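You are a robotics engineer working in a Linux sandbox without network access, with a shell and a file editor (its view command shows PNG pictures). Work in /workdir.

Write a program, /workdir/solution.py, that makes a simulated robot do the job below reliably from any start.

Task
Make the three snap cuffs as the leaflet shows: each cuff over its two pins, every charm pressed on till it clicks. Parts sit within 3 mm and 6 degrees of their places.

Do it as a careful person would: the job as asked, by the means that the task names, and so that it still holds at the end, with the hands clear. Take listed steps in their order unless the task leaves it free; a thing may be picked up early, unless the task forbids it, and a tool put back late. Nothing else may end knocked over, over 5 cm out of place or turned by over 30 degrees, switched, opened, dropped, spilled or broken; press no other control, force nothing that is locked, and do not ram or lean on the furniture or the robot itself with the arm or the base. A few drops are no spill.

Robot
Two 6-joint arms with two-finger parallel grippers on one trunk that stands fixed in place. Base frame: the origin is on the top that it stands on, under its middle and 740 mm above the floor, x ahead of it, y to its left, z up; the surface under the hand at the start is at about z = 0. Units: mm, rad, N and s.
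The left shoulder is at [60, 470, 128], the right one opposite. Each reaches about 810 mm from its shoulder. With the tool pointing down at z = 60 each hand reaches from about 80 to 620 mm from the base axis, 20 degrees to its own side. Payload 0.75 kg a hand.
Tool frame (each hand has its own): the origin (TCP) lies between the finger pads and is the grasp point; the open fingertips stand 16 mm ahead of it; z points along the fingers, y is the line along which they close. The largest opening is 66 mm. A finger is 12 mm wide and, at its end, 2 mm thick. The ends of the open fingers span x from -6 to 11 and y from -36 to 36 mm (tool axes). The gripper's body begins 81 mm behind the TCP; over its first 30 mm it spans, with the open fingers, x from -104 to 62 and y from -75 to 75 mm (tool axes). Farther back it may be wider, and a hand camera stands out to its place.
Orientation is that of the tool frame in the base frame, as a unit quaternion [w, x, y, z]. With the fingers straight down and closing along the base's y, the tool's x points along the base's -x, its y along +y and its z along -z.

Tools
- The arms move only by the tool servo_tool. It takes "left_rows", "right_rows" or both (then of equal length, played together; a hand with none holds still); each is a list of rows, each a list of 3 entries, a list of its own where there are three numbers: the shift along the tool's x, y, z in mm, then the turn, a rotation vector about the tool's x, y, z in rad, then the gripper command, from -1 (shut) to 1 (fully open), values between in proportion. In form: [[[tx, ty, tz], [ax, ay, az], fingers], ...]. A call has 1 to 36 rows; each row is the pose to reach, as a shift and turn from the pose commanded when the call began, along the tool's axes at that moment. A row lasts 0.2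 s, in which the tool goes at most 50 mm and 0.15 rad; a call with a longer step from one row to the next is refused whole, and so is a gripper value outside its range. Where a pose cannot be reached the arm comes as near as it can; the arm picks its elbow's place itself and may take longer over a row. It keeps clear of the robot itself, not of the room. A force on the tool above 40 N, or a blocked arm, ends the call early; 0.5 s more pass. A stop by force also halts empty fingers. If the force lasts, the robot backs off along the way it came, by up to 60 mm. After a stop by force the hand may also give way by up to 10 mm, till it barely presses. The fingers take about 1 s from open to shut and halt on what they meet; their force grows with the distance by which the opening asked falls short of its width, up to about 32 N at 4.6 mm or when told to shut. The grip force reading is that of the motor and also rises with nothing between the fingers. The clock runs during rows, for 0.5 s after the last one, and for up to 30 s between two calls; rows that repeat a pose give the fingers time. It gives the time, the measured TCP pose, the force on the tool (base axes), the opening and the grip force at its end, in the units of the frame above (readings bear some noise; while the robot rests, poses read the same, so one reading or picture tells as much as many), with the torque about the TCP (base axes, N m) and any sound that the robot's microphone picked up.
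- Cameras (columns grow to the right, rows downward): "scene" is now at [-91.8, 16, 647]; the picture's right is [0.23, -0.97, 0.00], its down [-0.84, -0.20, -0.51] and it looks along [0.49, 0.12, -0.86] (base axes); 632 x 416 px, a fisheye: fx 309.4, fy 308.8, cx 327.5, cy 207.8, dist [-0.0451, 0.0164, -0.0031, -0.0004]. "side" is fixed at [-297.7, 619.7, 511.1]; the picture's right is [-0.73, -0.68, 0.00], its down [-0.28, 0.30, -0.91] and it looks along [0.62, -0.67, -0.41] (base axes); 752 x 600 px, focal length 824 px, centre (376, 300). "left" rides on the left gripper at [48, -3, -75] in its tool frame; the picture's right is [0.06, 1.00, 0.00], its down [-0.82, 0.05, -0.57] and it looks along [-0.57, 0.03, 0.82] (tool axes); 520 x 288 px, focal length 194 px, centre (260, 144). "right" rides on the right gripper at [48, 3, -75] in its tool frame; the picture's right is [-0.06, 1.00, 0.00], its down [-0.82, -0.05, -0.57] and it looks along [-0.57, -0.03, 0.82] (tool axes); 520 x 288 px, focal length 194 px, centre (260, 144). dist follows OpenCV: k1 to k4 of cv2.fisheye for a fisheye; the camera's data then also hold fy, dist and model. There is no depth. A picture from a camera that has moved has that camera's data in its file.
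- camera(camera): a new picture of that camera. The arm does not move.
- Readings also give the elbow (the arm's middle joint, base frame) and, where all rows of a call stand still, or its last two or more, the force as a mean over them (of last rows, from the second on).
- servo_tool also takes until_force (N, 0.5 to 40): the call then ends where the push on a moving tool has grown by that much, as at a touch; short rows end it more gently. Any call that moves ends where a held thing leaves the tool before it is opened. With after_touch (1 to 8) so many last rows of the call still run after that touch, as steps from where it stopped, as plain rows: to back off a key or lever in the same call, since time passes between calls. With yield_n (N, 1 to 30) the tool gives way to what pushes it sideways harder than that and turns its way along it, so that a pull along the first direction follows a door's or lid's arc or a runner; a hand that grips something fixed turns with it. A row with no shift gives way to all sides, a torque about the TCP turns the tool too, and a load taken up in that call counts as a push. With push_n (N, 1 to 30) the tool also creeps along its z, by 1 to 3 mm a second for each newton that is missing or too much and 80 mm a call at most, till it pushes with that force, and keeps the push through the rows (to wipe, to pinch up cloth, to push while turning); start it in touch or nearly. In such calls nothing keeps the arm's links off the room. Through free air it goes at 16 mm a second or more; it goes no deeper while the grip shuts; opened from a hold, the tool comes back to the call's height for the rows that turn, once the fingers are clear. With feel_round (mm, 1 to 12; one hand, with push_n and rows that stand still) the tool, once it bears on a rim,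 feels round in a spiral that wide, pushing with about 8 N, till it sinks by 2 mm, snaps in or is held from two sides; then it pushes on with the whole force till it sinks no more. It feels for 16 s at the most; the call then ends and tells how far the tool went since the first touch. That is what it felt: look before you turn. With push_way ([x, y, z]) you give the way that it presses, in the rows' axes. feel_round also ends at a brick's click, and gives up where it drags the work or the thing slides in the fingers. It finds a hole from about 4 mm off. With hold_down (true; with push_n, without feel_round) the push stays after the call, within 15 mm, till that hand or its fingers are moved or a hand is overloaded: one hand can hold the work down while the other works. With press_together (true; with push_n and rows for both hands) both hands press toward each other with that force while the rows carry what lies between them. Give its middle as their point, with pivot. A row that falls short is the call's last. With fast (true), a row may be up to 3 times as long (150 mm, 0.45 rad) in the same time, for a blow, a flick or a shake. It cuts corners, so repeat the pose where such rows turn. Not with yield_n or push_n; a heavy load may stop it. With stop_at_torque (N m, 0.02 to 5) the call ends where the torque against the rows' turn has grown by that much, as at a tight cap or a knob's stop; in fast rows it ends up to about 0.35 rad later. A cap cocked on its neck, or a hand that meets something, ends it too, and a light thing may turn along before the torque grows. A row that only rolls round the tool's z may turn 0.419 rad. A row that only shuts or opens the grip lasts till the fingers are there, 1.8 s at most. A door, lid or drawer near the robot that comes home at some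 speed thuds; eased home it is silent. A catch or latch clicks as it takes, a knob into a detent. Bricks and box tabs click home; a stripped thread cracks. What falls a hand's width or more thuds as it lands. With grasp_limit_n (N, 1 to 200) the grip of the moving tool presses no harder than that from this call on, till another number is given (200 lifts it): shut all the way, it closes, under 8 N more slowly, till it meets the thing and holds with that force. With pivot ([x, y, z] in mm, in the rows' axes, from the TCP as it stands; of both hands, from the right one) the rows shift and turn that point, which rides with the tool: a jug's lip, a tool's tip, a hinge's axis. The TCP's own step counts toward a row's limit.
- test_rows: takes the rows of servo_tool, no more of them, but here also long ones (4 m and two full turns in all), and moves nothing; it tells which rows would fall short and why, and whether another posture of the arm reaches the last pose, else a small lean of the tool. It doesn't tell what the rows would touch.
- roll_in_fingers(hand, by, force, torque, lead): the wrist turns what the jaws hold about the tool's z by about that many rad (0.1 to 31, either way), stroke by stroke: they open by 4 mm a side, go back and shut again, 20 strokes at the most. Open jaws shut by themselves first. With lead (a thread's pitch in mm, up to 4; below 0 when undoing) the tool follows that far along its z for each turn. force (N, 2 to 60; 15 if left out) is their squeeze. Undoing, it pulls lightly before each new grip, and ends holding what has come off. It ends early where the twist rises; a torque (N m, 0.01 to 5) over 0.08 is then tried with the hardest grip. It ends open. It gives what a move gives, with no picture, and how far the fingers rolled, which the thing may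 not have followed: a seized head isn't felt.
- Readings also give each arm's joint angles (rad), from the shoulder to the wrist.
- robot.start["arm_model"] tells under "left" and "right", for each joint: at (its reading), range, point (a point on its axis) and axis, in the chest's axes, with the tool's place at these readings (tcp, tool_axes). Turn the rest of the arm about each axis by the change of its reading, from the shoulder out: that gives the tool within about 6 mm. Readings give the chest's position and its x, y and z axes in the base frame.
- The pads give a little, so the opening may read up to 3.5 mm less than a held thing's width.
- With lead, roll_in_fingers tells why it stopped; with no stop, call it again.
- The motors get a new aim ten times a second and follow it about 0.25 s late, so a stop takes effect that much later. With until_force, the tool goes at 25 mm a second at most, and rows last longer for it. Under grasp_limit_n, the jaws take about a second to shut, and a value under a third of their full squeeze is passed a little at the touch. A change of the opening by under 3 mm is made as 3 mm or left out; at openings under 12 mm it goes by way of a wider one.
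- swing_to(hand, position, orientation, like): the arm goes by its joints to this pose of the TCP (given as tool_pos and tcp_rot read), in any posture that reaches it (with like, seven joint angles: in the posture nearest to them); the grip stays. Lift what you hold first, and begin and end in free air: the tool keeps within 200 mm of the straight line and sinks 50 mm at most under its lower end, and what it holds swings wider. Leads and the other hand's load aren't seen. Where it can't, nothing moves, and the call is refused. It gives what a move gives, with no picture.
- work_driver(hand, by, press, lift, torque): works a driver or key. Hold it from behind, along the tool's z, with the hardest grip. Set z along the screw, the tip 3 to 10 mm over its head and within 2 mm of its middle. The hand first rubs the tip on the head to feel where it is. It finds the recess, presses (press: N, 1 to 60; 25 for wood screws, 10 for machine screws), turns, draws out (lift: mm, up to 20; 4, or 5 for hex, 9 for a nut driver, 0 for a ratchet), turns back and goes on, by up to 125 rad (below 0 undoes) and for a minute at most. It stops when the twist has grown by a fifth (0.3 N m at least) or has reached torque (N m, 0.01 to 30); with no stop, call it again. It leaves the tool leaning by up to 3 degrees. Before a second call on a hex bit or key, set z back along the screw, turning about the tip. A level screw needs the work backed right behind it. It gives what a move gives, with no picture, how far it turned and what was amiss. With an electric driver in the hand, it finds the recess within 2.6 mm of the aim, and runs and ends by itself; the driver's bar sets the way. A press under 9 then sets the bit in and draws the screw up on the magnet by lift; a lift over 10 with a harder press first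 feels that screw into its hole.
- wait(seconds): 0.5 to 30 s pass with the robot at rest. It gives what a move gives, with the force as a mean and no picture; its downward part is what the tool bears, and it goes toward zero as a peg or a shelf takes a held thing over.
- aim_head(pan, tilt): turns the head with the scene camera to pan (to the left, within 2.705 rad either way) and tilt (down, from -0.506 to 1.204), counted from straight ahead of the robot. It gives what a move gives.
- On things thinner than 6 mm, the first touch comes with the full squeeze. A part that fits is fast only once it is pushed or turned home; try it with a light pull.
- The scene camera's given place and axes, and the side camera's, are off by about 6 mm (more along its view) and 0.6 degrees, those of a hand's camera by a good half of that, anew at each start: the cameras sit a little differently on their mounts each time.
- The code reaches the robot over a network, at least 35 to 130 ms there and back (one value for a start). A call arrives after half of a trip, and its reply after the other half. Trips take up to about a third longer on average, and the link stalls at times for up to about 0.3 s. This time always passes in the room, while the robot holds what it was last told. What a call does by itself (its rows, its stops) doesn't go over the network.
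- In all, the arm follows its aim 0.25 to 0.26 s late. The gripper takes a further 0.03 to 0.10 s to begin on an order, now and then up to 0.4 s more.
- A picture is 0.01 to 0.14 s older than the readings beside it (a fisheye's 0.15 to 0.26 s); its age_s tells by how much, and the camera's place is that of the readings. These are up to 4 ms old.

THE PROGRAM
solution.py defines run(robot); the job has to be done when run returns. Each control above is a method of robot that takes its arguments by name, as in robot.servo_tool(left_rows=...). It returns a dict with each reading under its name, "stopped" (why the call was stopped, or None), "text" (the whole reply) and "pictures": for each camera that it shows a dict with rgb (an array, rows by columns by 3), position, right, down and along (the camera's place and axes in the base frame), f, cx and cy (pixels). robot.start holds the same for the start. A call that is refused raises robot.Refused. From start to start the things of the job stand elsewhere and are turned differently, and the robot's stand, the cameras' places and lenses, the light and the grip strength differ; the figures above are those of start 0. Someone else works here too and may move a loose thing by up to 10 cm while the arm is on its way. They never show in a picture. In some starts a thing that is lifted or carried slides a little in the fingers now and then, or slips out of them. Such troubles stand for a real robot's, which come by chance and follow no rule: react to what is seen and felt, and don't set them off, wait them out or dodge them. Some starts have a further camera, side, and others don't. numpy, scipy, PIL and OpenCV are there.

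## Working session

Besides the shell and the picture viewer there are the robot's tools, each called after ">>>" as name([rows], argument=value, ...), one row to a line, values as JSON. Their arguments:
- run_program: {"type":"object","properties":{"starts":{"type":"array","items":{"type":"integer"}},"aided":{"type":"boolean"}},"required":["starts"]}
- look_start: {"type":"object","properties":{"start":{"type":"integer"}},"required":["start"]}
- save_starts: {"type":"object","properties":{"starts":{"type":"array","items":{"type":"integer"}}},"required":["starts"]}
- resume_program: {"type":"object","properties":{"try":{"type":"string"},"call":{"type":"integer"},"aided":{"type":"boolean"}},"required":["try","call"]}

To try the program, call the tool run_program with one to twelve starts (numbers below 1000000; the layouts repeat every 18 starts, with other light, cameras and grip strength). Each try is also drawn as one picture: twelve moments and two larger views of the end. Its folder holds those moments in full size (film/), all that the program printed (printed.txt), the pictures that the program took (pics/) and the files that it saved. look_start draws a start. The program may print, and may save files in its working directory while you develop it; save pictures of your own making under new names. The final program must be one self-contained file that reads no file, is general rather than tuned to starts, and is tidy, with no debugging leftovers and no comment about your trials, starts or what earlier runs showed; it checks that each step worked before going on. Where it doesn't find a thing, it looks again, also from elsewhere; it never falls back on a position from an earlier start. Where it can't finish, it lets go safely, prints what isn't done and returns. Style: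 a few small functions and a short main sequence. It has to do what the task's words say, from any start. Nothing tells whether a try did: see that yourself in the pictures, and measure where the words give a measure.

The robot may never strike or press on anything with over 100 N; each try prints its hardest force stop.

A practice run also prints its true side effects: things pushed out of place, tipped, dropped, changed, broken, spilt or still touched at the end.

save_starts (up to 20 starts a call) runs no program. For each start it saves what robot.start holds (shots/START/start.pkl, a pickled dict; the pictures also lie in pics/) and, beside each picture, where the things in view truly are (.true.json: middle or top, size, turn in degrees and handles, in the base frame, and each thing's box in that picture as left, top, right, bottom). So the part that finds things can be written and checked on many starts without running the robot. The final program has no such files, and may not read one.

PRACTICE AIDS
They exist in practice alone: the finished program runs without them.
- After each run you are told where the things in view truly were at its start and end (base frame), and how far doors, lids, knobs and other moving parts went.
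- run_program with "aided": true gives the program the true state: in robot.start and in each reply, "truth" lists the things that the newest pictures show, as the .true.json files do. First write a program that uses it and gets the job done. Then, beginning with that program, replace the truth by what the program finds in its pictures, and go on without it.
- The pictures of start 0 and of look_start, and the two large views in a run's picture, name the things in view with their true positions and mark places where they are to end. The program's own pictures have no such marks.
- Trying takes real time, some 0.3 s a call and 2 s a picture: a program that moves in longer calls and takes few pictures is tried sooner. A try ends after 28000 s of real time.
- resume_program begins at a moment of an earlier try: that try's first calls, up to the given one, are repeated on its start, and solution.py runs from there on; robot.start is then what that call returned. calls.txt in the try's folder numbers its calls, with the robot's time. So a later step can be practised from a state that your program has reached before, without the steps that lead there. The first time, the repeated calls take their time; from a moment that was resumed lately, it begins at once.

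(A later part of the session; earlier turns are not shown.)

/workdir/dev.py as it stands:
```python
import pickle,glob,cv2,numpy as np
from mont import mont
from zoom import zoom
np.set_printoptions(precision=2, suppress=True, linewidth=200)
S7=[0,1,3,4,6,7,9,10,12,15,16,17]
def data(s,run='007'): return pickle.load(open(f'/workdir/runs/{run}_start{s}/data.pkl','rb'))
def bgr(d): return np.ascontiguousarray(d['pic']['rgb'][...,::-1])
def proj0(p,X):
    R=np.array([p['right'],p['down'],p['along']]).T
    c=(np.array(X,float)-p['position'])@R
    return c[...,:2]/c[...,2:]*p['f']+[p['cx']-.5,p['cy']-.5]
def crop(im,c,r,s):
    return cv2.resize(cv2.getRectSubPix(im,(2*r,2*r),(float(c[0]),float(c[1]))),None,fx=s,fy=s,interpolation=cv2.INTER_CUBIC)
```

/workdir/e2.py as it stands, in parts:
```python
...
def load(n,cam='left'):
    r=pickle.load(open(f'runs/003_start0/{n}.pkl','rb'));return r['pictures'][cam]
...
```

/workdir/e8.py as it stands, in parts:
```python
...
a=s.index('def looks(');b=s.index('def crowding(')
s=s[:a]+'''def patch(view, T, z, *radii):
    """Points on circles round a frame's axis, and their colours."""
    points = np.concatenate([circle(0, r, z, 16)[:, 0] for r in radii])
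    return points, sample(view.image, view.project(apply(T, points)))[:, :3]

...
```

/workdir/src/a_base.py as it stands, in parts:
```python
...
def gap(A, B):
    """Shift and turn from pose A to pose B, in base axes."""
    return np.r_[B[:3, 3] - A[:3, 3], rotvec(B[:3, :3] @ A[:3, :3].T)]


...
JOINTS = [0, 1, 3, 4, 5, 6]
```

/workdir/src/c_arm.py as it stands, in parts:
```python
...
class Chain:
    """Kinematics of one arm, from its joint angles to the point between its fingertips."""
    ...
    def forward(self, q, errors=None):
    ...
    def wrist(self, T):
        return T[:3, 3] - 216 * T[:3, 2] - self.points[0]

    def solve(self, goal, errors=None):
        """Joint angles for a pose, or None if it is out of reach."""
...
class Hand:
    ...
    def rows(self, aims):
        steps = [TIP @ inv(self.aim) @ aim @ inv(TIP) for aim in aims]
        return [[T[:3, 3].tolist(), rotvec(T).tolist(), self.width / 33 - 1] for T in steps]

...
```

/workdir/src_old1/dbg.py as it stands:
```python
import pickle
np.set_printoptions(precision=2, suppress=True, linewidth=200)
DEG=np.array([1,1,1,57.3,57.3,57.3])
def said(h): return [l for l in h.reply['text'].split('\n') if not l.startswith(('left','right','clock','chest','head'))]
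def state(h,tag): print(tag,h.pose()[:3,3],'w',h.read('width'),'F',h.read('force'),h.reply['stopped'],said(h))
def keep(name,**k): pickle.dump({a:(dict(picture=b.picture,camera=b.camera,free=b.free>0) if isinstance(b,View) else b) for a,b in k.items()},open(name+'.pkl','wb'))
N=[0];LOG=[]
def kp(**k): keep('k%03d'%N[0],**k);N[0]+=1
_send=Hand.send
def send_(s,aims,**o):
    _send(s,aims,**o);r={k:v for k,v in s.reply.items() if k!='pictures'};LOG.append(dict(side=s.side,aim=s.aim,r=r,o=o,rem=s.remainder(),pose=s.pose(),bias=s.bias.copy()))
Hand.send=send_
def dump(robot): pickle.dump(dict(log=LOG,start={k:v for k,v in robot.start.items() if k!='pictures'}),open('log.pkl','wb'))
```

View /workdir/runs/037_start204/film.png

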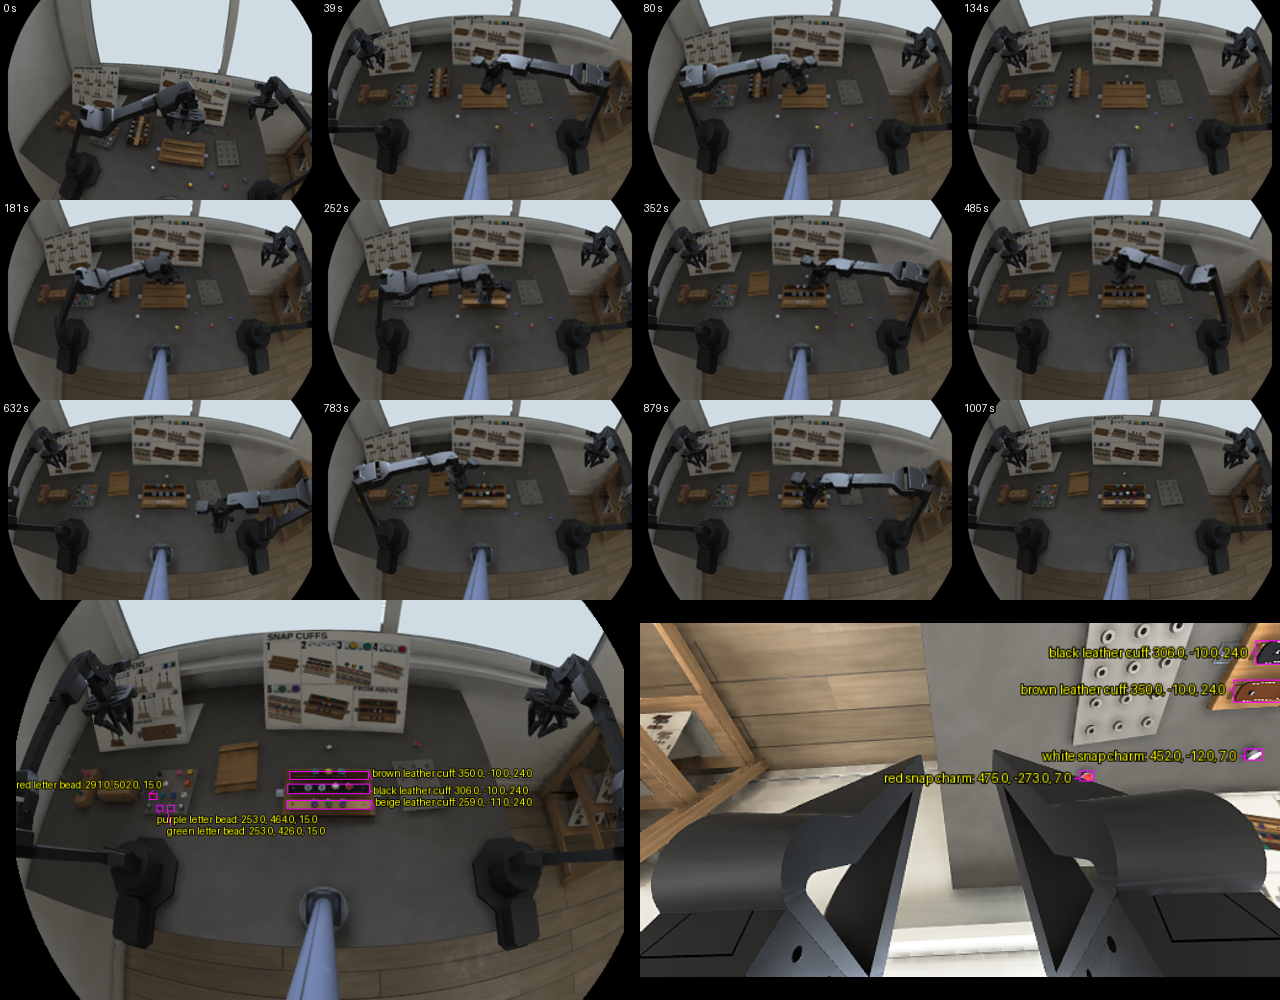

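View /workdir/runs/037_start205/film.png

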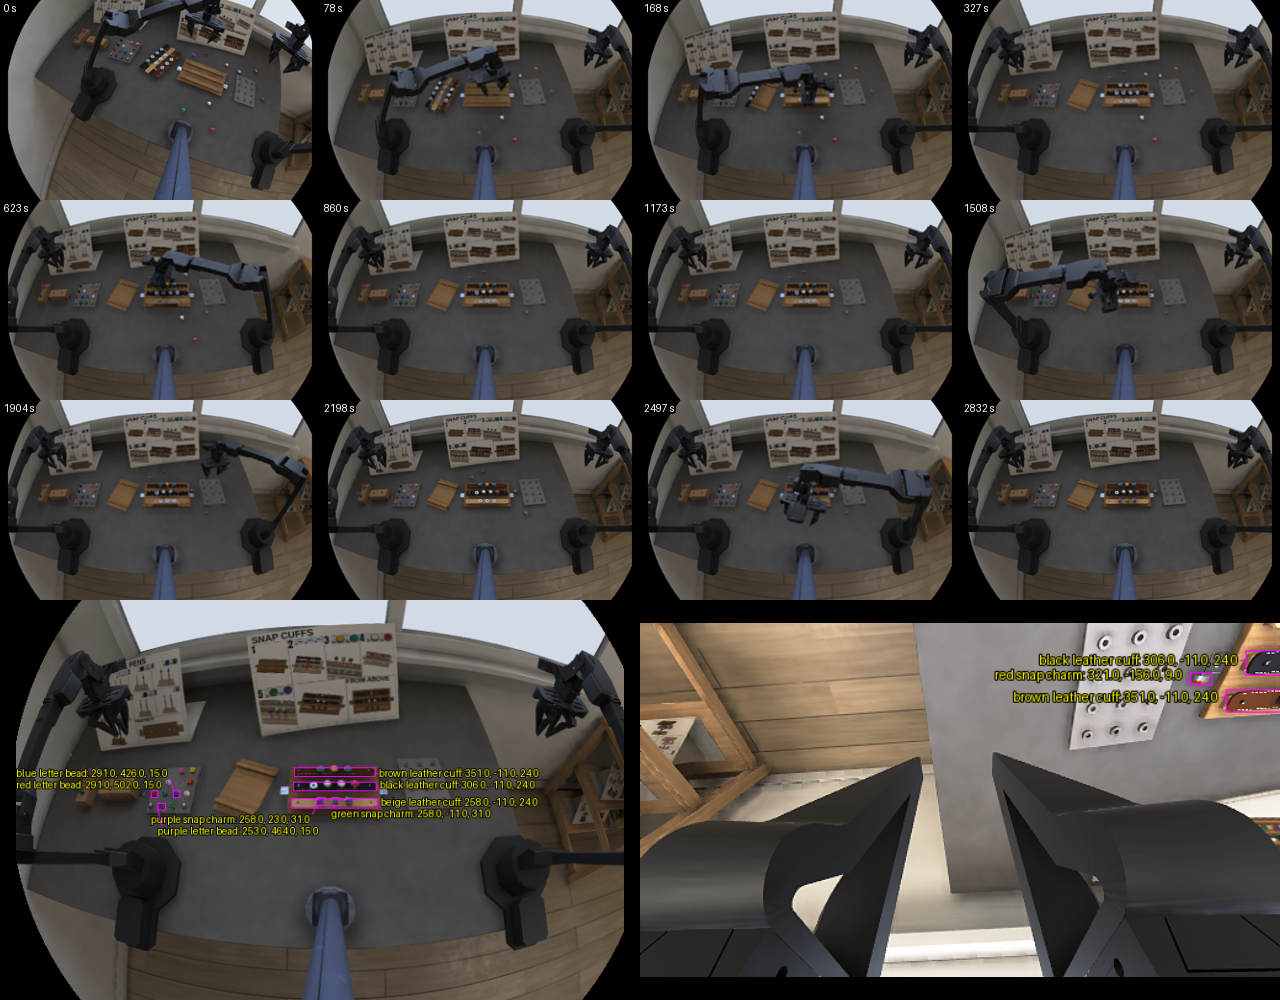

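```bash
cd /workdir; cat src/dbg.py; cat mk tr.sh; ls runs/037_start204 | head; ls runs/037_start204/pics | wc -l; ls runs/037_start205/pics | wc -l; head -5 runs/037_start204/calls.txt | cut -c1-250
```

```text
import pickle,traceback,time
np.set_printoptions(precision=1, suppress=True, linewidth=250)
DEG=np.array([1,1,1,57.3,57.3,57.3])
class D: calls=0;clock=0;depth=0;lines=[];looks=[];sends=[];truth={};table=None;tests=0;pic=0;short=[]
def log(*a):
    D.lines.append('%4d %5.0f '%(D.calls,D.clock)+'  '*D.depth+' '.join(fmt(x) for x in a))
def fmt(x):
    if isinstance(x,np.ndarray):
        if x.shape==(4,4): return 'T(%.1f %.1f %.1f y%.1f t%.0f)'%(*x[:3,3],np.degrees(heading(x)),np.degrees(np.arccos(min(1,abs(x[2,2])))))
        return str(x) if x.size<9 else 'arr'
    if isinstance(x,float): return '%.2f'%x
    if isinstance(x,Charm): return 'Charm(%s %s n%d)'%(x.colour,fmt(x.frame),len(x.views))
    if isinstance(x,Hand): return x.side[0].upper()
    if isinstance(x,View): return 'v%d'%x.n
    if isinstance(x,Table) or callable(x): return ''
    if isinstance(x,(list,tuple)): return '['+' '.join(fmt(y) for y in x[:6])+']'
    return str(x)
class Proxy:
    def __init__(s,r): s.r=r;s.start=r.start;s.Refused=r.Refused
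    def __getattr__(s,n):
        def f(**k):
            D.calls+=1;r=getattr(s.r,n)(**k);D.clock=r.get('clock',D.clock)
            if n=='test_rows':
                D.tests+=1
                if 'every row is in' not in r['text']: log('test',r['text'][:110].replace('\n',' '))
                return r
            for l in r.get('text','').split('\n'):
                if l.startswith('heard') or 'out of reach' in l: log('>>',l[:120])
            if r.get('stopped'): log('>> STOP',r['stopped'][:150])
            if r.get('truth'): D.truth=r['truth']
            if n=='camera': D.pic=D.calls
            return r
        return f
def traced(f,name,pre=True,post=None):
    def g(*a,**k):
        if pre: log(name,*a)
        D.depth+=1
        try: r=f(*a,**k)
        except Exception as e: D.depth-=1;log(name,'!!',repr(e));raise
        D.depth-=1
        if post: log(name,'->',*post(r,*a))
        elif r is not None: log(name,*(() if pre else a),'->',r)
        return r
    return g
_init=View.__init__
def init_(s,*a): _init(s,*a);s.n=D.pic
View.__init__=init_
_look=Hand.look
def look_(s):
    v=_look(s);D.looks.append(dict(n=v.n,side=s.side,camera=v.camera,pose=s.pose(),free=np.packbits(v.free>0),truth=D.truth,pic={k:x for k,x in v.picture.items() if k!='rgb'},width=float(s.read('width'))));return v
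Hand.look=look_
_send=Hand.send
def send_(s,aims):
    r=_send(s,aims);D.sends.append(dict(n=D.calls,side=s.side,aim=s.aim,r={k:v for k,v in s.reply.items() if k not in('pictures','text','truth')},pose=s.pose(),width=s.width));return r
Hand.send=send_
def near(p):
    t=[x for x in D.truth if 'snap charm' in x['name']]
    if not t: return ''
    x=min(t,key=lambda x:norm(np.array(x['centre'][:2])-p[:2]));return 'TRUE %s %s t%s'%(x['name'].split()[0],x['centre'],x['tilt'])
def wrap():
    G=globals()
    for n in 'calibrate reach_cuff pick_cuff lower_cuff lay_cuff pick stage turn_over fetch insert set_charm clear_jig let_go quarter_turn close_on set_down push_home push_aside'.split():
        if n in G: G[n]=traced(G[n],n)
    G['inspect']=traced(inspect,'inspect',post=lambda r,t,p,*a:(r,near(p)))
    G['find_rings']=traced(find_rings,'rings',False,lambda r,v,c,g,*a:(v,c,r[0],gap(g,r[0])*DEG,float(r[1])))
    G['fit_rim']=traced(fit_rim,'rim',False,lambda r,v,p,*a:(v,r[0],r[0][:3,3]-p[0],float(r[1])))
    G['spot']=traced(spot,'spot',False,lambda r,v,p,*a:(v,[x[:3,3]-p for x in r],*[x.__name__ for x in a if callable(x)]))
    Hand.press=traced(Hand.press,'press',False,lambda r,h,*a:(h.clicked,' '.join('%.1f:%.0f'%(s['pose'][2,3],s['r'][h.side+'_force'][2]) for s in D.sends[D.mark-1:]),'dxy',gap(D.sends[D.mark-1]['pose'],D.sends[-2]['pose'])*DEG))
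    _p=Hand.press
    def p_(s,*a): D.mark=len(D.sends);return _p(s,*a)
    Hand.press=p_
    G['learn']=traced(learn,'learn',False,lambda r,h,j,s,i:(gap(j,s)*DEG,))
    Table.approach=traced(Table.approach,'approach',False,lambda r,*a:(r[0],'yaw %.0f (%.0f) lean %.0f'%(r[1],r[1]-r[0].bearing(a[1]),r[2])))
    Table.survey=traced(Table.survey,'survey',False,lambda r,t,*a:(t.scene,t.jig,' '.join('(%d,%d,%.1f)'%(*c.point[:2],c.doubt) for c in t.charms)))
    Hand.settle=traced(Hand.settle,'settle',False,lambda r,*a:(r*DEG,))
    Hand.grip=traced(Hand.grip,'grip',False,lambda r,h,w:(w,r))
    Hand.park=traced(Hand.park,'park',False)
    _move=Hand.move
    def move_(s,*g,**k):
        r=_move(s,*g,**k)
        if k.get('touching') or norm(r[:3])>4: log('move',g[-1],'miss',r*DEG,'F',s.read('force'))
        return r
    Hand.move=move_
    _ti=Table.__init__
    def ti(s,r): _ti(s,r);D.table=s
    Table.__init__=ti
_run=run
def run(robot):
    wrap();t0=time.process_time()
    try: (globals().get('trial') or _run)(Proxy(robot))
    except Exception: log(traceback.format_exc());print(traceback.format_exc()[-600:])
    finally:
        open('trace.txt','w').write('\n'.join(D.lines)+'\n');t=D.table
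        pickle.dump(dict(looks=D.looks,sends=D.sends,jig=t.jig,leaflet=t.leaflet,start={k:v for k,v in robot.start.items() if k!='pictures'},hands={h.side:(h.errors,h.mount) for h in t.hands}),open('log.pkl','wb'))
        print('calls',D.calls,'tests',D.tests,'clock',D.clock,'cpu %.0f'%(time.process_time()-t0),'snaps',sum('heard' in l and 'snap' in l for l in D.lines))
#!/bin/bash
cd /workdir; cat src/[a-i]_*.py src/dbg.py "$@" > solution.py; python -m py_compile solution.py
#!/bin/bash
# tr.sh run from to
awk -v a=$2 -v b=$3 '$1>=a && $1<=b' /workdir/runs/$1/trace.txt | grep -v -E "^ *[0-9]+ +[0-9]+ +test " | sed -E -e 's/^ *([0-9]+) +[0-9]+ +/\1 /' -e 's/  +/ /g' -e 's/ y-?0\.0//g' -e 's/ F \[.*//' -e 's/ arr//g'| grep -v -E "${4:-XXXX}" | cut -c1-${5:-140}
calls.txt
film
film.png
pics
printed.txt
solution.py
204
812
1 0.1 s test_rows
2 2.9 s servo_tool
3 2.9 s test_rows
4 8.3 s servo_tool
5 9.6 s aim_head
```

```bash
cd /workdir; cp solution.py good_037.py; ./mk; cat runs/037_start205/printed.txt; ls runs/037_start205/pics | sed -n '1,6p'; ls runs/037_start204/pics | tail -70 | tr '\n' ' '; cat load.py
```

```text
Trouble: a thing slipped out of the right hand
Trouble: no red charm was found
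Trouble: a charm is no longer where it was seen
Trouble: no red charm was found
Trouble: no red charm was found
Not done: the red charm on the black cuff
000_left.json
000_left.png
000_right.json
000_right.png
000_scene.json
000_scene.png
447_right.json 447_right.png 450_right.json 450_right.png 453_right.json 453_right.png 457_right.json 457_right.png 468_right.json 468_right.png 498_left.json 498_left.png 501_left.json 501_left.png 504_left.json 504_left.png 508_left.json 508_left.png 516_left.json 516_left.png 539_left.json 539_left.png 542_left.json 542_left.png 545_left.json 545_left.png 549_left.json 549_left.png 558_left.json 558_left.png 575_left.json 575_left.png 580_scene.json 580_scene.png 583_right.json 583_right.png 586_right.json 586_right.png 589_right.json 589_right.png 593_right.json 593_right.png 604_right.json 604_right.png 628_right.json 628_right.png 631_right.json 631_right.png 635_right.json 635_right.png 646_right.json 646_right.png 670_right.json 670_right.png 673_right.json 673_right.png 676_right.json 676_right.png 680_right.json 680_right.png 702_right.json 702_right.png 705_right.json 705_right.png 708_right.json 708_right.png 712_right.json 712_right.png 719_right.json 719_right.png import glob,pickle,time
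for f in sorted(glob.glob('/workdir/src/[a-i]_*.py')): exec(compile(open(f).read(),f,'exec'))
from dev import S7,data,bgr,mont,zoom,crop
np.set_printoptions(precision=2, suppress=True, linewidth=200)
def got(path):
    k=pickle.load(open(path,'rb'))
    for a,b in k.items():
        if isinstance(b,dict) and 'camera' in b: k[a]=View(b['picture'],b['camera']);k[a].free=b['free'].astype('f4')
    return k
def draw(v,Xs,s=2,box=(0,0,520,250)):
    im=cv2.resize(v.picture['rgb'][box[1]:box[3],box[0]:box[2],::-1],None,fx=s,fy=s,interpolation=cv2.INTER_CUBIC)
    for X,col in zip(Xs,[(0,0,255),(255,0,0),(0,200,0),(0,255,255)]*9):
        uv=v.project(X[:,0] if X.ndim==3 else X)
        for u in uv[sample(v.free,uv)>.5]: cv2.circle(im,tuple(((u-box[:2]+.5)*s).astype(int)),1,col,-1)
    return im
def charms7():
    out=pickle.load(open('/workdir/charms7.pkl','rb'))
    for k in out:
        b=k['v'];k['v']=View(b['picture'],b['camera']);k['v'].free=b['free'].astype('f4')
    return out
from PIL import Image
class Run:
    def __init__(s,name):
        s.dir='/workdir/runs/'+name;s.d=pickle.load(open(s.dir+'/log.pkl','rb'));s.looks={l['n']:l for l in s.d['looks']};s.jig=s.d['jig']
        s.files=sorted(f for f in glob.glob(s.dir+'/pics/*.png') if ('left' in f or 'right' in f) and '/000_' not in f)
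        s.files.sort(key=lambda f:int(f.split('/')[-1].split('_')[0]));s.order={l['n']:i for i,l in enumerate(s.d['looks'])}
    def v(s,n):
        l=s.looks[n];v=View(dict(l['pic'],rgb=np.array(Image.open(s.files[s.order[n]]).convert('RGB'))),l['camera'])
        v.free=np.unpackbits(l['free'])[:v.free.size].reshape(v.free.shape).astype('f4');v.n=n;v.pose=l['pose'];v.truth=l['truth'];return v
def TT(x,y,z,yaw=0): return pose([x,y,z],rot(np.radians(yaw)*UP))
def around(v,p,Xs=(),r=40,s=4,tag=''):
    u=v.project(np.array([p],float))[0].round().astype(int);x0,y0=np.clip(u[0]-r,0,520-2*r),np.clip(u[1]-r,0,288-2*r)
    im=draw(v,Xs,s,(x0,y0,x0+2*r,y0+2*r));cv2.putText(im,'%s %s'%(getattr(v,'n',''),tag),(3,14),0,.5,(0,255,255),1);return im
def grid(ims,n,path='v/a.png'):
    ims=list(ims);ims+=[ims[0]*0]*(-len(ims)%n);cv2.imwrite(path,np.vstack([np.hstack(ims[i:i+n]) for i in range(0,len(ims),n)]))
import re
def parseT(t):
    m=re.search(r'T\((\S+) (\S+) (\S+) y(\S+) t',t);return TT(*map(float,m.groups()))
def trace(R): return open(R.dir+'/trace.txt').read().split('\n')
def inserts(R):
    out=[];held=None
    for l in trace(R):
        w=l.split()
        if len(w)>3 and w[2]=='insert' and w[3] in 'LR': held=parseT(l)[:3,3];col=w[-2];idx=int(w[-1])
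        if len(w)>3 and w[2]=='rings' and held is not None: out.append((R.v(int(w[4][1:])),held,parseT(l),col,idx));held=None
    return out
```

>>> run_program(starts=[204,205], aided=true)

```text
start 204: the program ran to its end; ended at 964 s after 673 calls; force stops 0; side effects: none; picture: runs/038_start204/film.png
truly, at the start (base frame, mm): brown leather cuff middle [398.0, 206.0, 20.0], turned 7.0 degrees; black leather cuff middle [388.0, 289.0, 20.0], turned 7.0 degrees; beige leather cuff middle [393.0, 248.0, 20.0], turned 7.0 degrees; teal snap charm middle [426.0, -301.0, 8.0], turned -44.0 degrees; yellow snap charm middle [132.0, -70.0, 7.0], turned -62.0 degrees; teal snap charm middle [480.0, -131.0, 7.0], turned 110.0 degrees; red snap charm middle [475.0, -273.0, 7.0], turned 138.0 degrees; white snap charm middle [434.0, -25.0, 7.0], turned 113.0 degrees; white snap charm middle [188.0, 118.0, 7.0], turned 0.0 degrees; red snap charm middle [135.0, -242.0, 7.0], turned 6.0 degrees; purple snap charm middle [171.0, -353.0, 7.0], turned -43.0 degrees; green snap charm middle [466.0, -176.0, 7.0], turned 112.0 degrees; purple snap charm middle [197.0, -172.0, 7.0], turned -153.0 degrees; charm board middle [334.0, -254.0, 7.0], turned -84.0 degrees; cuff rest middle [393.0, 248.0, 8.0], turned -83.0 degrees; cuff leaflet middle [624.0, -31.0, 133.0], turned -92.0 degrees
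truly, at the end (base frame, mm): brown leather cuff middle [351.0, -11.0, 24.0], turned -90.0 degrees; black leather cuff middle [305.0, -10.0, 24.0], turned -90.0 degrees; beige leather cuff middle [259.0, -11.0, 24.0], turned -90.0 degrees; teal snap charm middle [351.0, 23.0, 31.0], turned 44.0 degrees; yellow snap charm middle [351.0, -11.0, 31.0], turned -107.0 degrees; teal snap charm middle [351.0, -45.0, 31.0], turned 131.0 degrees; red snap charm middle [305.0, 41.0, 31.0], turned -131.0 degrees; white snap charm middle [305.0, 7.0, 31.0], turned 103.0 degrees; white snap charm middle [305.0, -27.0, 31.0], turned 8.0 degrees; red snap charm middle [305.0, -61.0, 31.0], turned -12.0 degrees; purple snap charm middle [259.0, 23.0, 31.0], turned -28.0 degrees; green snap charm middle [259.0, -11.0, 31.0], turned 143.0 degrees; purple snap charm middle [259.0, -45.0, 31.0], turned -157.0 degrees; blue letter bead middle [291.0, 426.0, 15.0], turned -90.0 degrees; red letter bead middle [291.0, 502.0, 15.0], turned -90.0 degrees; purple letter bead middle [253.0, 464.0, 15.0], turned -90.0 degrees
All three cuffs are made.
calls 673 tests 84 clock 964.3 cpu 24 snaps 10

start 205: the program ran to its end; ended at 2898 s after 1932 calls; force stops 0; side effects: none; picture: runs/038_start205/film.png
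truly, at the start (base frame, mm): brown leather cuff middle [297.0, 181.0, 20.0], turned -20.0 degrees; black leather cuff middle [325.0, 260.0, 20.0], turned -20.0 degrees; beige leather cuff middle [311.0, 220.0, 20.0], turned -20.0 degrees; teal snap charm middle [323.0, -370.0, 7.0], turned -2.0 degrees; yellow snap charm middle [490.0, -306.0, 7.0], turned 83.0 degrees; teal snap charm middle [103.0, 24.0, 7.0], turned 53.0 degrees; red snap charm middle [325.0, -138.0, 7.0], turned 134.0 degrees; white snap charm middle [437.0, -116.0, 7.0], turned -18.0 degrees; white snap charm middle [179.0, -78.0, 7.0], turned -70.0 degrees; red snap charm middle [67.0, -132.0, 7.0], turned 48.0 degrees; purple snap charm middle [416.0, 76.0, 7.0], turned 118.0 degrees; green snap charm middle [429.0, -196.0, 7.0], turned -11.0 degrees; purple snap charm middle [460.0, 10.0, 7.0], turned -74.0 degrees; cuff rest middle [311.0, 220.0, 8.0], turned -110.0 degrees; cuff leaflet middle [625.0, 10.0, 133.0], turned -80.0 degrees; charm board middle [328.0, -250.0, 7.0], turned -86.0 degrees
truly, at the end (base frame, mm): brown leather cuff middle [350.0, -11.0, 24.0], turned -90.0 degrees; black leather cuff middle [305.0, -9.0, 24.0], turned -90.0 degrees; beige leather cuff middle [258.0, -9.0, 24.0], turned -90.0 degrees; teal snap charm middle [350.0, 23.0, 31.0], turned 42.0 degrees; yellow snap charm middle [350.0, -11.0, 31.0], turned 121.0 degrees; teal snap charm middle [350.0, -45.0, 31.0], turned 123.0 degrees; red snap charm middle [319.0, -167.0, 10.0], turned -98.0 degrees; white snap charm middle [305.0, -26.0, 31.0], turned 0.0 degrees; white snap charm middle [305.0, 8.0, 31.0], turned -77.0 degrees; red snap charm middle [305.0, -60.0, 31.0], turned -43.0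 degrees; purple snap charm middle [258.0, 25.0, 31.0], turned 100.0 degrees; green snap charm middle [258.0, -9.0, 31.0], turned -50.0 degrees; purple snap charm middle [258.0, -43.0, 31.0], turned -93.0 degrees; red letter bead middle [291.0, 502.0, 15.0], turned -90.0 degrees; blue letter bead middle [291.0, 426.0, 15.0], turned -90.0 degrees; purple letter bead middle [253.0, 464.0, 15.0], turned -90.0 degrees
Trouble: a thing slipped out of the right hand
Trouble: no red charm was found
Trouble: no red charm was found
Trouble: no red charm was found
Trouble: no red charm was found
Not done: the red charm on the black cuff
calls 1932 tests 531 clock 2898.3 cpu 220 snaps 9
```

```bash
cd /workdir; grep -n -E "set_charm|!!|STOP" runs/038_start205/trace.txt | cut -c1-150 | head -40; sed -n 525,600p runs/037_start204/calls.txt | cut -c1-160 | tr '\n' ';'
```

```text
87: 136   240 set_charm  brown 0
118: 174   296 set_charm  brown 1
152: 223   368 set_charm  brown 2
184: 263   423 set_charm  black 0
216: 295   470 set_charm  black 1
248: 329   515 set_charm  black 2
280: 367   565 set_charm  black 3
301: 385   586     >> STOP stopped in row 4 (right hand): the held thing left the tool; the commanded pose is now the measured one
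302: 385   586   pick !! Trouble('a thing slipped out of the right hand')
303: 385   586 set_charm !! Trouble('a thing slipped out of the right hand')
306: 391   595 set_charm  black 3
334: 429   654       pick !! Ungrippable('a charm could not be gripped')
335: 429   654     turn_over !! Ungrippable('a charm could not be gripped')
357: 447   677         approach !! Unreachable('no hand reaches [ 208. -174.    0.]')
358: 447   677         approach !! Unreachable('no hand reaches [ 196. -202.    0.]')
359: 447   677         approach !! Unreachable('no hand reaches [ 178. -178.    0.]')
360: 447   677         approach !! Unreachable('no hand reaches [ 196. -232.    0.]')
361: 447   677         approach !! Unreachable('no hand reaches [ 196. -146.    0.]')
1445: 853  1264   fetch !! Trouble('no red charm was found')
1446: 853  1264 set_charm !! Trouble('no red charm was found')
1449: 858  1271 set_charm  black 3
2399:1156  1719   fetch !! Trouble('no red charm was found')
2400:1156  1719 set_charm !! Trouble('no red charm was found')
2404:1161  1726 set_charm  black 3
3407:1486  2221   fetch !! Trouble('no red charm was found')
3408:1486  2221 set_charm !! Trouble('no red charm was found')
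3411:1491  2228 set_charm  black 3
4373:1800  2704   fetch !! Trouble('no red charm was found')
4374:1800  2704 set_charm !! Trouble('no red charm was found')
4375:1800  2704 set_charm  beige 0
4407:1848  2774 set_charm  beige 1
4440:1890  2834 set_charm  beige 2
525 783.7 s test_rows;526 787.8 s servo_tool;527 788.9 s aim_head;528 790.0 s wait;529 790.0 s camera;530 790.5 s test_rows;531 794.6 s servo_tool;532 794.7 s camera;533 794.9 s test_rows;534 796.8 s servo_tool;535 796.9 s camera;536 797.0 s test_rows;537 799.4 s servo_tool;538 799.4 s camera;539 799.8 s test_rows;540 802.6 s servo_tool;541 803.8 s servo_tool;542 803.8 s camera;543 805.4 s servo_tool;544 807.6 s servo_tool;545 809.2 s servo_tool;546 810.8 s servo_tool;547 812.3 s servo_tool;548 814.0 s servo_tool;549 815.8 s servo_tool;550 817.8 s servo_tool;551 817.8 s test_rows;552 821.4 s servo_tool;553 821.5 s camera;554 823.3 s servo_tool;555 824.8 s servo_tool;556 826.5 s servo_tool;557 828.1 s servo_tool;558 829.7 s servo_tool;559 831.2 s servo_tool;560 834.6 s servo_tool;561 835.6 s servo_tool;562 836.6 s servo_tool;563 837.5 s servo_tool;564 838.5 s servo_tool;565 839.5 s servo_tool;566 840.4 s servo_tool;567 841.4 s servo_tool;568 842.4 s servo_tool;569 843.4 s servo_tool;570 844.3 s servo_tool;571 846.3 s servo_tool;572 847.7 s servo_tool;573 849.6 s servo_tool;574 849.7 s test_rows;575 852.5 s servo_tool;576 852.6 s camera;577 852.7 s test_rows;578 854.5 s servo_tool;579 854.5 s camera;580 854.8 s test_rows;581 857.6 s servo_tool;582 858.8 s servo_tool;583 858.8 s camera;584 860.5 s servo_tool;585 862.0 s servo_tool;586 863.6 s servo_tool;587 865.2 s servo_tool;588 867.4 s servo_tool;589 869.0 s servo_tool;590 870.5 s servo_tool;591 872.5 s servo_tool;592 872.6 s test_rows;593 876.0 s servo_tool;594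 876.0 s camera;595 877.8 s servo_tool;596 879.4 s servo_tool;597 881.0 s servo_tool;598 882.6 s servo_tool;599 884.1 s servo_tool;600 885.7 s servo_tool;
```

```bash
cd /workdir; cat > t.py <<'E'
import cv2,numpy as np,json
ims=[]
for n in (539,542,545,549,558,575):
    im=cv2.imread(f'runs/037_start204/pics/{n}_left.png');j=json.load(open(f'runs/037_start204/pics/{n}_left.json'));print(n,j['position'],j['along'])
    cv2.putText(im,str(n),(3,14),0,.5,(0,255,255),1);ims.append(im)
cv2.imwrite('v/a.png',np.vstack([np.hstack(ims[i:i+2]) for i in (0,2,4)]))
E
python t.py
```

```text
539 [392.4, 33.6, 138.8] [0.4523, -0.5646, -0.6904]
542 [436.1, 67.1, 133.8] [0.4535, -0.5659, -0.6886]
545 [349.8, -0.9, 123.6] [0.4447, -0.5494, -0.7074]
549 [394.6, 31.3, 107.7] [0.4484, -0.5604, -0.6964]
558 [376.1, 4.3, 112.6] [0.6621, -0.2454, -0.7081]
575 [279.1, 153.1, 147.8] [0.3378, -0.4483, -0.8276]
```

View /workdir/v/a.png

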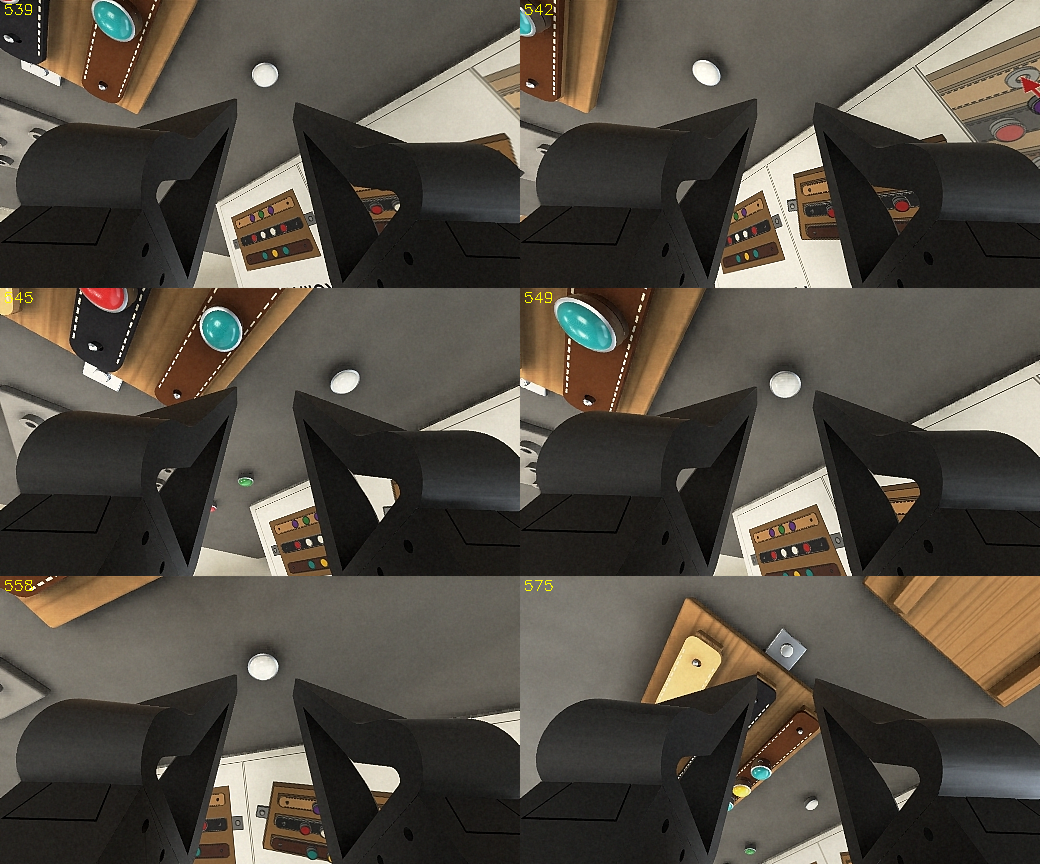

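```bash
cd /workdir; ./tr.sh 038_start205 367 480 "park|grip 32|spot.*\[\]" 170 | head -120
```

```text
367 insert -> True
367 set_charm black 3
367 fetch red
367 inspect [ 328. -138. 12.]
369 approach -> R yaw 51 (0) lean 0
370 spot -> v370 [[-4. 2. 0.]]
373 spot -> v373 [[-1. 3. 0.]]
376 spot -> v376 [[ 1. -2. 0.]]
376 rim -> [v370 v373 v376] T(324.6 -134.9 8.3 y-0.4 t22) [ 0.6 1.1 -3.7] 0.93
376 inspect -> Charm(red T(324.6 -134.9 9.5 y-0.4 t22) n3) TRUE red [325.0, -138.0, 7.0] t23
376 fetch -> Charm(red T(324.6 -134.9 9.5 y-0.4 t22) n3)
376 pick Charm(red T(324.6 -134.9 9.5 y-0.4 t22) n3) 
378 approach -> R yaw 82 (30) lean 0
379 grip -> 32 30.40
379 close_on R T(324.6 -134.9 9.5 y-0.4 t22)
380 spot -> v380 [[0. 0. 0.]] lying
380 rim -> [v380] T(324.5 -135.2 9.5 y0.4 t25) [-0.1 -0.2 0. ] 0.94
382 settle -> [-0.4 -0.7 0.2 -0. 0.2 0. ]
383 move T(323.2 -135.3 4.7 y-98.2 t0) miss [ 0.5 -0.7 -0.6 -0.2 -0.3 -0.1]
383 settle -> [ 0.5 -0.7 -0.6 -0.2 -0.3 -0.1]
384 grip -> 0 16.10
384 close_on -> T(0.4 -1.2 -2.3 y-97.5 t22)
385 >> STOP stopped in row 4 (right hand): the held thing left the tool; the commanded pose is now the measured one
385 pick !! Trouble('a thing slipped out of the right hand')
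385 set_charm !! Trouble('a thing slipped out of the right hand')
385 let_go 
391 survey -> v391 T(304.0 -8.0 0.0 t0) (268,-26,0.4) (268,10,0.4) (280,-26,0.4) (280,10,0.4) (280,48,0.6) (302,-134,0.4) (302,118,0.4) (314,-84,0.6) (316,44,0.4) (318,-1
391 set_charm black 3
391 fetch red
391 inspect [ 332. -138. 12.]
393 approach -> R yaw 51 (0) lean 0
394 spot -> v394 [[-9. 3. 0.]]
397 spot -> v397 [[-1. 2. 0.]]
403 rim -> [v394 v397] T(324.7 -133.7 6.5 y-13.1 t63) [ 1.7 1.3 -5.5] 0.78
403 inspect -> Charm(upside down T(324.7 -133.7 6.5 y-13.1 t63) n2) TRUE red [324.0, -137.0, 10.0] t90
403 turn_over Charm(upside down T(324.7 -133.7 6.5 y-13.1 t63) n2)
403 pick Charm(upside down T(324.7 -133.7 6.5 y-13.1 t63) n2) 
405 approach -> R yaw 7 (-45) lean -24
406 grip -> 32 31.80
406 close_on R T(324.7 -133.7 6.5 y-13.1 t63)
407 spot -> v407 [[-3. -1. 0.]] standing
409 settle -> [ 0.3 -0.4 0.7 0. -0. -0.3]
410 move T(325.7 -134.1 4.7 y-173.5 t24) miss [ 2. -1.9 -9.5 -0.5 0.5 -0.3]
413 approach -> R yaw 37 (-15) lean -24
414 grip -> 32 31.80
414 close_on R T(324.7 -133.7 6.5 y-13.1 t63)
415 spot -> v415 [[3. 2. 0.]] standing
418 settle -> [-0.2 -0.1 -0.3 0. -0.1 0.2]
419 move T(331.4 -130.1 4.7 y-143.5 t24) miss [ 0.6 -1.2 -9.3 -0.6 0.7 -0.1]
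420 push_aside Charm(upside down T(324.7 -133.7 6.5 y-13.1 t63) n2) R
426 settle -> [ 0.3 -0.1 -0.1 -0.1 -0.2 -0.2]
427 move T(328.3 -132.9 3.5 y-173.5 t24) miss [ 1. -3.1 -10.5 -1.1 0.7 -0.3]
428 move T(330.5 -157.7 14.0 y-173.7 t25) miss [-0.4 -1.3 -0.8 -0.4 0. -0.4]
429 pick !! Ungrippable('a charm could not be gripped')
429 turn_over !! Ungrippable('a charm could not be gripped')
429 inspect [ 434. -194. 12.]
431 approach -> R yaw 36 (0) lean 0
432 spot -> v432 [[-8. -1. 0.]]
435 spot -> v435 [[0. 1. 0.]]
438 spot -> v438 [[ 1. -2. 0.]]
438 rim -> [v432 v435 v438] T(427.0 -194.8 8.6 y-0.4 t11) [ 1. 0.2 -3.4] 0.98
438 inspect -> Charm(upside down T(427.0 -194.8 9.5 t0) n3) TRUE green [429.0, -196.0, 7.0] t180
438 turn_over Charm(upside down T(427.0 -194.8 9.5 t0) n3)
438 pick Charm(upside down T(427.0 -194.8 9.5 t0) n3) 
440 approach -> R yaw 37 (0) lean 0
441 grip -> 32 31.80
441 close_on R T(427.0 -194.8 9.5 t0)
442 spot -> v442 [[0. 0. 0.]] lying
442 rim -> [v442] T(426.7 -194.7 9.5 t1) [-0.3 0.1 -0. ] 1.00
444 settle -> [-0.3 -0.5 0. -0. 0.1 0.3]
445 move T(426.7 -194.7 4.5 y-143.1 t0) miss [ 0.2 0.2 0.2 -0.3 -0.2 -0.3]
445 settle -> [ 0.2 0.2 0.2 -0.3 -0.2 -0.3]
446 grip -> 0 17.10
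446 close_on -> T(0.0 0.0 -5.2 y-142.8 t0)
447 pick -> [R T(0.0 0.0 -5.2 y-142.8 t0)]
447 stage R T(0.0 0.0 -5.2 y-142.8 t0) [39 -46]
447 approach !! Unreachable('no hand reaches [ 208. -174. 0.]')
447 approach !! Unreachable('no hand reaches [ 196. -202. 0.]')
447 approach !! Unreachable('no hand reaches [ 178. -178. 0.]')
447 approach !! Unreachable('no hand reaches [ 196. -232. 0.]')
447 approach !! Unreachable('no hand reaches [ 196. -146. 0.]')
449 approach -> R yaw 83 (15) lean -0
449 set_down R T(0.0 0.0 -5.2 y-142.8 t0) [ 166. -206. 6.]
451 move T(166.0 -206.0 2.8 y-96.9 t0) miss [-2.1 -1.6 -1.7 -0.1 0.6 0.1]
452 move T(168.1 -204.4 4.5 y-97.0 t1) miss [ 0.1 0.2 -0.3 -0. -0.2 0. ]
453 grip -> 30 30.40
454 stage -> [Charm(None T(166.0 -206.0 9.5 t0) n0) 83.12]
455 close_on R T(166.0 -206.0 9.5 t0)
456 spot -> v456 [[2. 3. 0.]] lying
456 rim -> [v456] T(168.2 -203.7 9.5 t0) [ 0.2 -0.7 -0. ] 0.97
458 settle -> [-0.5 -0.1 -0.9 -0. 0.2 -0.1]
459 move T(168.1 -204.6 4.8 y-96.9 t39) miss [-0.9 -1. -0.2 -0.3 0.1 0.3]
461 settle -> [-0.5 -0.7 -0.2 -0.2 0.1 -0.2]
462 grip -> 0 17.10
462 close_on -> T(2.9 -0.0 -3.6 y-95.3 t39)
462 quarter_turn R T(2.9 -0.0 -3.6 y-95.3 t39) 9.50
463 set_down R T(2.9 -0.0 -3.6 y-95.3 t39) [ 168.6 -203.7 9.5] 28
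466 move T(168.8 -202.6 7.9 y-96.9 t46) miss [ 0.1 -0.6 -1.5 -0.4 -0.1 0.2]
467 move T(168.6 -202.0 9.3 y-97.3 t46) miss [ 0.2 -0.1 -0.1 -0. -0.2 0.1]
468 grip -> 28 28.30
468 quarter_turn -> [ 168.3 -203. 9.5]
473 settle -> [-0.4 -0.1 -0.8 -0. 0.2 -0.2]
474 grip -> 0 17.10
474 quarter_turn R T(1.9 0.5 -3.5 y-95.3 t39) 6
475 set_down R T(1.9 0.5 -3.5 y-95.3 t39) [ 168.3 -203. 6. ] 28
478 move T(168.9 -202.7 3.7 y-96.9 t46) miss [-0.9 -0.8 -2.3 -0.5 0. 0.2]
479 move T(169.8 -201.9 6.0 y-97.2 t46) miss [ 0.2 -0. 0. -0. -0.3 -0.1]
480 grip -> 28 28.30
480 quarter_turn -> [ 169.4 -202. 6. ]
```

```bash
cd /workdir; grep -n -E "set_charm" runs/038_start204/trace.txt | cut -c1-80 | tr '\n' ';'; a=$(grep -E "set_charm  black 2" runs/038_start204/trace.txt | head -1 | awk '{print $1}'); ./tr.sh 038_start204 $a $((a+70)) "park|grip 32|spot.*\[\]" 170 | head -70
```

```text
87: 125   221 set_charm  brown 0;139: 196   315 set_charm  brown 1;171: 242   379 set_charm  brown 2;231: 313   481 set_charm  black 0;263: 353   533 set_charm  black 1;299: 398   596 set_charm  black 2;355: 474   692 set_charm  black 3;390: 523   764 set_charm  beige 0;422: 559   810 set_charm  beige 1;474: 630   901 set_charm  beige 2;398 move T(297.0 -10.1 55.8 y115.9 t1) miss [-1.1 1.5 -4.3 0.5 0.5 -0.1]
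398 insert -> True
398 set_charm black 2
398 fetch white
398 inspect [424. -10. 12.]
400 approach -> L yaw -53 (0) lean -12
401 spot -> v401 [[0. 2. 0.]]
404 spot -> v404 [[0. 1. 0.]]
406 move T(377.3 -37.4 53.9 y127.2 t12) miss [ -1.7 0.6 -11.7 0.6 0.3 0.1]
407 spot -> v407 [[0. 0. 0.]]
407 rim -> [v401 v404 v407] T(424.6 -8.2 10.5 t1) [ 0.6 -0.2 -1.5] 1.00
407 inspect -> Charm(white T(424.6 -8.2 9.5 t0) n3) TRUE white [434.0, -25.0, 7.0] t0
407 fetch -> Charm(white T(424.6 -8.2 9.5 t0) n3)
407 pick Charm(white T(424.6 -8.2 9.5 t0) n3) 
409 move T(423.3 -6.5 30.6 y127.3 t12) miss [ 2.6 -1.9 14.8 -1. -0.8 0.2]
409 approach -> L yaw -53 (0) lean -12
410 grip -> 32 30.40
410 close_on L T(424.6 -8.2 9.5 t0)
411 spot -> v411 [[ 0. -1. 0.]] lying
411 rim -> [v411] T(424.6 -8.8 9.5 t0) [-0. 0.4 0. ] 1.00
414 move T(423.3 -7.1 17.3 y127.3 t12) miss [ 1.6 -2.2 3.1 -0.4 -0.3 -0.1]
416 settle -> [ 0.2 0.6 0.7 0.2 0. -0.1]
417 move T(424.8 -9.1 4.5 y127.3 t12) miss [-1.2 1.4 -2.5 0.2 0.2 0.1]
418 move T(424.8 -9.1 4.5 y127.3 t12) miss [-1.8 1.9 -6.7 0.5 0.4 -0. ]
425 settle -> [-0.3 -0.7 -2.1 0.2 0.2 0. ]
426 grip -> 0 17.40
426 close_on -> T(-0.9 -0.0 -2.9 y126.6 t12)
427 move T(424.9 -8.3 31.5 y127.3 t12) miss [ 0.3 -1. 5.4 -0.4 -0.2 0. ]
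427 pick -> [L T(-0.9 -0.0 -2.9 y126.6 t12)]
427 insert L T(-0.9 -0.0 -2.9 y126.6 t12) black 2
429 approach -> L yaw -62 (0) lean -12
430 rings -> v430 black T(296.5 6.7 20.4 y90.0 t0) [ 0.5 0.7 0.4 0. -0. -0. ] 0.91
432 settle -> [ 0.3 0.2 -0.6 -0.1 -0. -0.1]
433 move T(296.4 23.9 29.9 y117.8 t12) miss [-0.6 0.2 -4.4 0.4 0.3 -0. ]
443 move T(295.8 25.8 29.9 y117.5 t12) miss [-0. 0.3 -0.3 0. 0.1 0.2]
443 press -> False 34.2:1 34.1:2 34.1:5 34.1:8 34.1:10 34.1:7 34.0:10 33.6:15 32.3:15 29.9:13 30.2:-2 dxy [-1.3 2.1 -4.3 0.5 0.1 -0.3]
444 grip -> 30 30.40
445 insert -> False
445 inspect [296. 23. 34.5]
447 approach -> L yaw -62 (0) lean 0
448 spot -> v448 [[1. 1. 0.]]
451 spot -> v451 [[0. 0. 0.]]
453 move T(250.2 -5.2 76.5 y117.8 t0) miss [-1.8 -3.4 2.7 -0.5 0.1 -0. ]
454 spot -> v454 [[1. 0. 0.]]
454 rim -> [v448 v451 v454] T(296.9 24.0 35.4 t1) [-0.1 -0. 0.9] 0.98
454 inspect -> Charm(white T(296.9 24.0 35.4 t0) n3) TRUE white [306.0, 8.0, 32.0] t0
454 push_home Charm(None T(296.0 23.0 34.5 t0) n0)
456 approach -> L yaw -62 (0) lean 0
457 grip -> 32 30.40
458 rim -> [v458] T(296.8 23.9 34.5 t0) [0.8 0.9 0. ] 0.97
459 grip -> 4 4.60
460 settle -> [-0.1 0.3 -0.3 0.1 0.1 -0.1]
461 move T(296.8 23.9 37.0 y117.8 t0) miss [-0.5 1.4 -2.1 0.4 0.3 -0.1]
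```

```bash
cd /workdir; cat > t.py <<'E'
from load import *
import sys
for name in sorted(glob.glob('runs/036_*'))+sorted(glob.glob('runs/038_*')):
    d=pickle.load(open(name+'/log.pkl','rb'))
    for side in ('left','right'):
        ch=Chain(d['start'],side);S=[s for s in d['sends'] if s['side']==side];rows=[]
        for a,b in zip(S,S[1:]):
            if b['r']['stopped'] or b['pose'][2,3]<40 or norm(gap(a['aim'],b['aim'])[:3])<8: continue
            q0,q1=(np.array(s['r'][side+'_joint angles'])[JOINTS] for s in (a,b))
            qa=ch.solve(b['aim'])
            if qa is None: continue
            reach=norm(ch.wrist(ch.forward(q1)[0])[:2]);rest=np.array([0, 0.0146 - 5.6e-5 * reach, 0, 0, 0, 0])
            if norm(q1-q0)>0.5: continue
            rows.append(np.r_[reach,(q1-(qa-rest))*np.sign(q1-q0)*np.where(abs(q1-q0)>.02,1,np.nan)])
        r=np.array(rows)
        far=r[r[:,0]>480]
        print(name[5:],side[0],len(r),np.round(1000*np.nanmedian(r[:,1:],0),1),'far',len(far),np.round(1000*np.nanmedian(far[:,1:4],0),1) if len(far) else '')
E
python t.py 2>/dev/null
```

```text
036_start100 l 8 [ 0.2  0.4 -0.1  nan -1.   3.9] far 3 [ nan  1.  -0.6]
036_start100 r 43 [ 0.7 -0.5 -1.9 -0.6  0.6  1.7] far 16 [ 1.  -0.8 -2.3]
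036_start101 l 8 [ nan  1.9  0.6  nan -1.   2.7] far 4 [nan 2.1 2.1]
036_start101 r 35 [-1.4  2.6  0.6  0.2  0.3  1. ] far 16 [-1.6  2.3  1.7]
036_start102 l 13 [nan 0.6 0.  nan 0.6 nan] far 5 [nan 1.1 1.9]
036_start102 r 52 [ 0.3 -2.3  0.5  4.6  0.1  2.2] far 29 [ 0.3 -1.2  2.1]
036_start103 l 20 [0.9 3.1 2.2 0.6 1.  1.4] far 12 [0.4 2.9 2.6]
036_start103 r 20 [-0.   0.  -1.7 -1.4 -0.2  1.7] far 7 [ 0.6 -1.2  0.6]
036_start104 l 6 [ nan  2.6 -4.8  nan  0.5  nan] far 3 [nan 1.8 1.2]
036_start104 r 40 [-0.9 -0.1  1.3 -0.2  1.6  2.5] far 10 [-0.6 -0.1 -0.2]
036_start105 l 8 [ nan  1.2  0.2  nan -1.2  nan] far 5 [nan 2.3 0.1]
036_start105 r 39 [ 0.4 -0.3  0.5  1.1  1.5  2.5] far 15 [-1.4  1.9  1.1]
036_start106 l 8 [ 1.  -0.1 -1.2 -2.8  0.9  2. ] far 3 [nan 0.1 3.9]
036_start106 r 48 [ 1.2 -1.2 -0.1 -0.   1.4  1.1] far 7 [ 1.7 -2.3 -1.6]
036_start107 l 10 [ 1.3 -0.8 -1.6  0.6 -1.6  4.3] far 3 [ nan -0.2  1.3]
036_start107 r 35 [ 0.9 -0.7  2.3  2.4  1.5  1.4] far 17 [ 1.1 -0.7  2.5]
036_start108 l 24 [ 1.5  2.7 -0.4  nan -1.   1.7] far 15 [ 1.3  3.3 -2. ]
036_start108 r 42 [-0.1  0.1 -1.1  1.5  0.4  0.4] far 16 [ 0.1  0.7 -1.6]
036_start109 l 19 [ 1.8  0.1  2.4  3.7 -0.6  5. ] far 11 [1.8 0.1 4.8]
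036_start109 r 19 [-0.5  2.6 -1.9  0.5  0.3  1.1] far 10 [-0.5  3.6 -2.6]
036_start110 l 15 [ 1.  -1.9  1.8  nan  0.3 -0.5] far 7 [ 0.6 -1.9  0.9]
036_start110 r 24 [ 1.   1.5  0.3 -1.8  1.5  2.5] far 8 [ 1.3  2.  -1.3]
036_start89 l 9 [ nan -1.4 -1.7  nan -2.5 -9.1] far 3 [ nan -0.3 -1.2]
036_start89 r 57 [1.7 1.6 7.3 1.7 2.4 2.9] far 34 [1.5 1.5 7.6]
038_start204 l 18 [-2.9  4.2  1.1  0.9 -1.2 -1.5] far 12 [-2.9  5.1  0.6]
038_start204 r 30 [-1.4  1.4  1.  -4.7  1.2  0.8] far 15 [-0.8  2.1  1.3]
038_start205 l 48 [ 0.6 -0.3  1.1  2.1  1.8  0.5] far 39 [ 0.7 -1.5  1.1]
038_start205 r 75 [0.3 2.  1.3 3.7 1.4 1.7] far 36 [ 0.7  1.9 -1.1]
```

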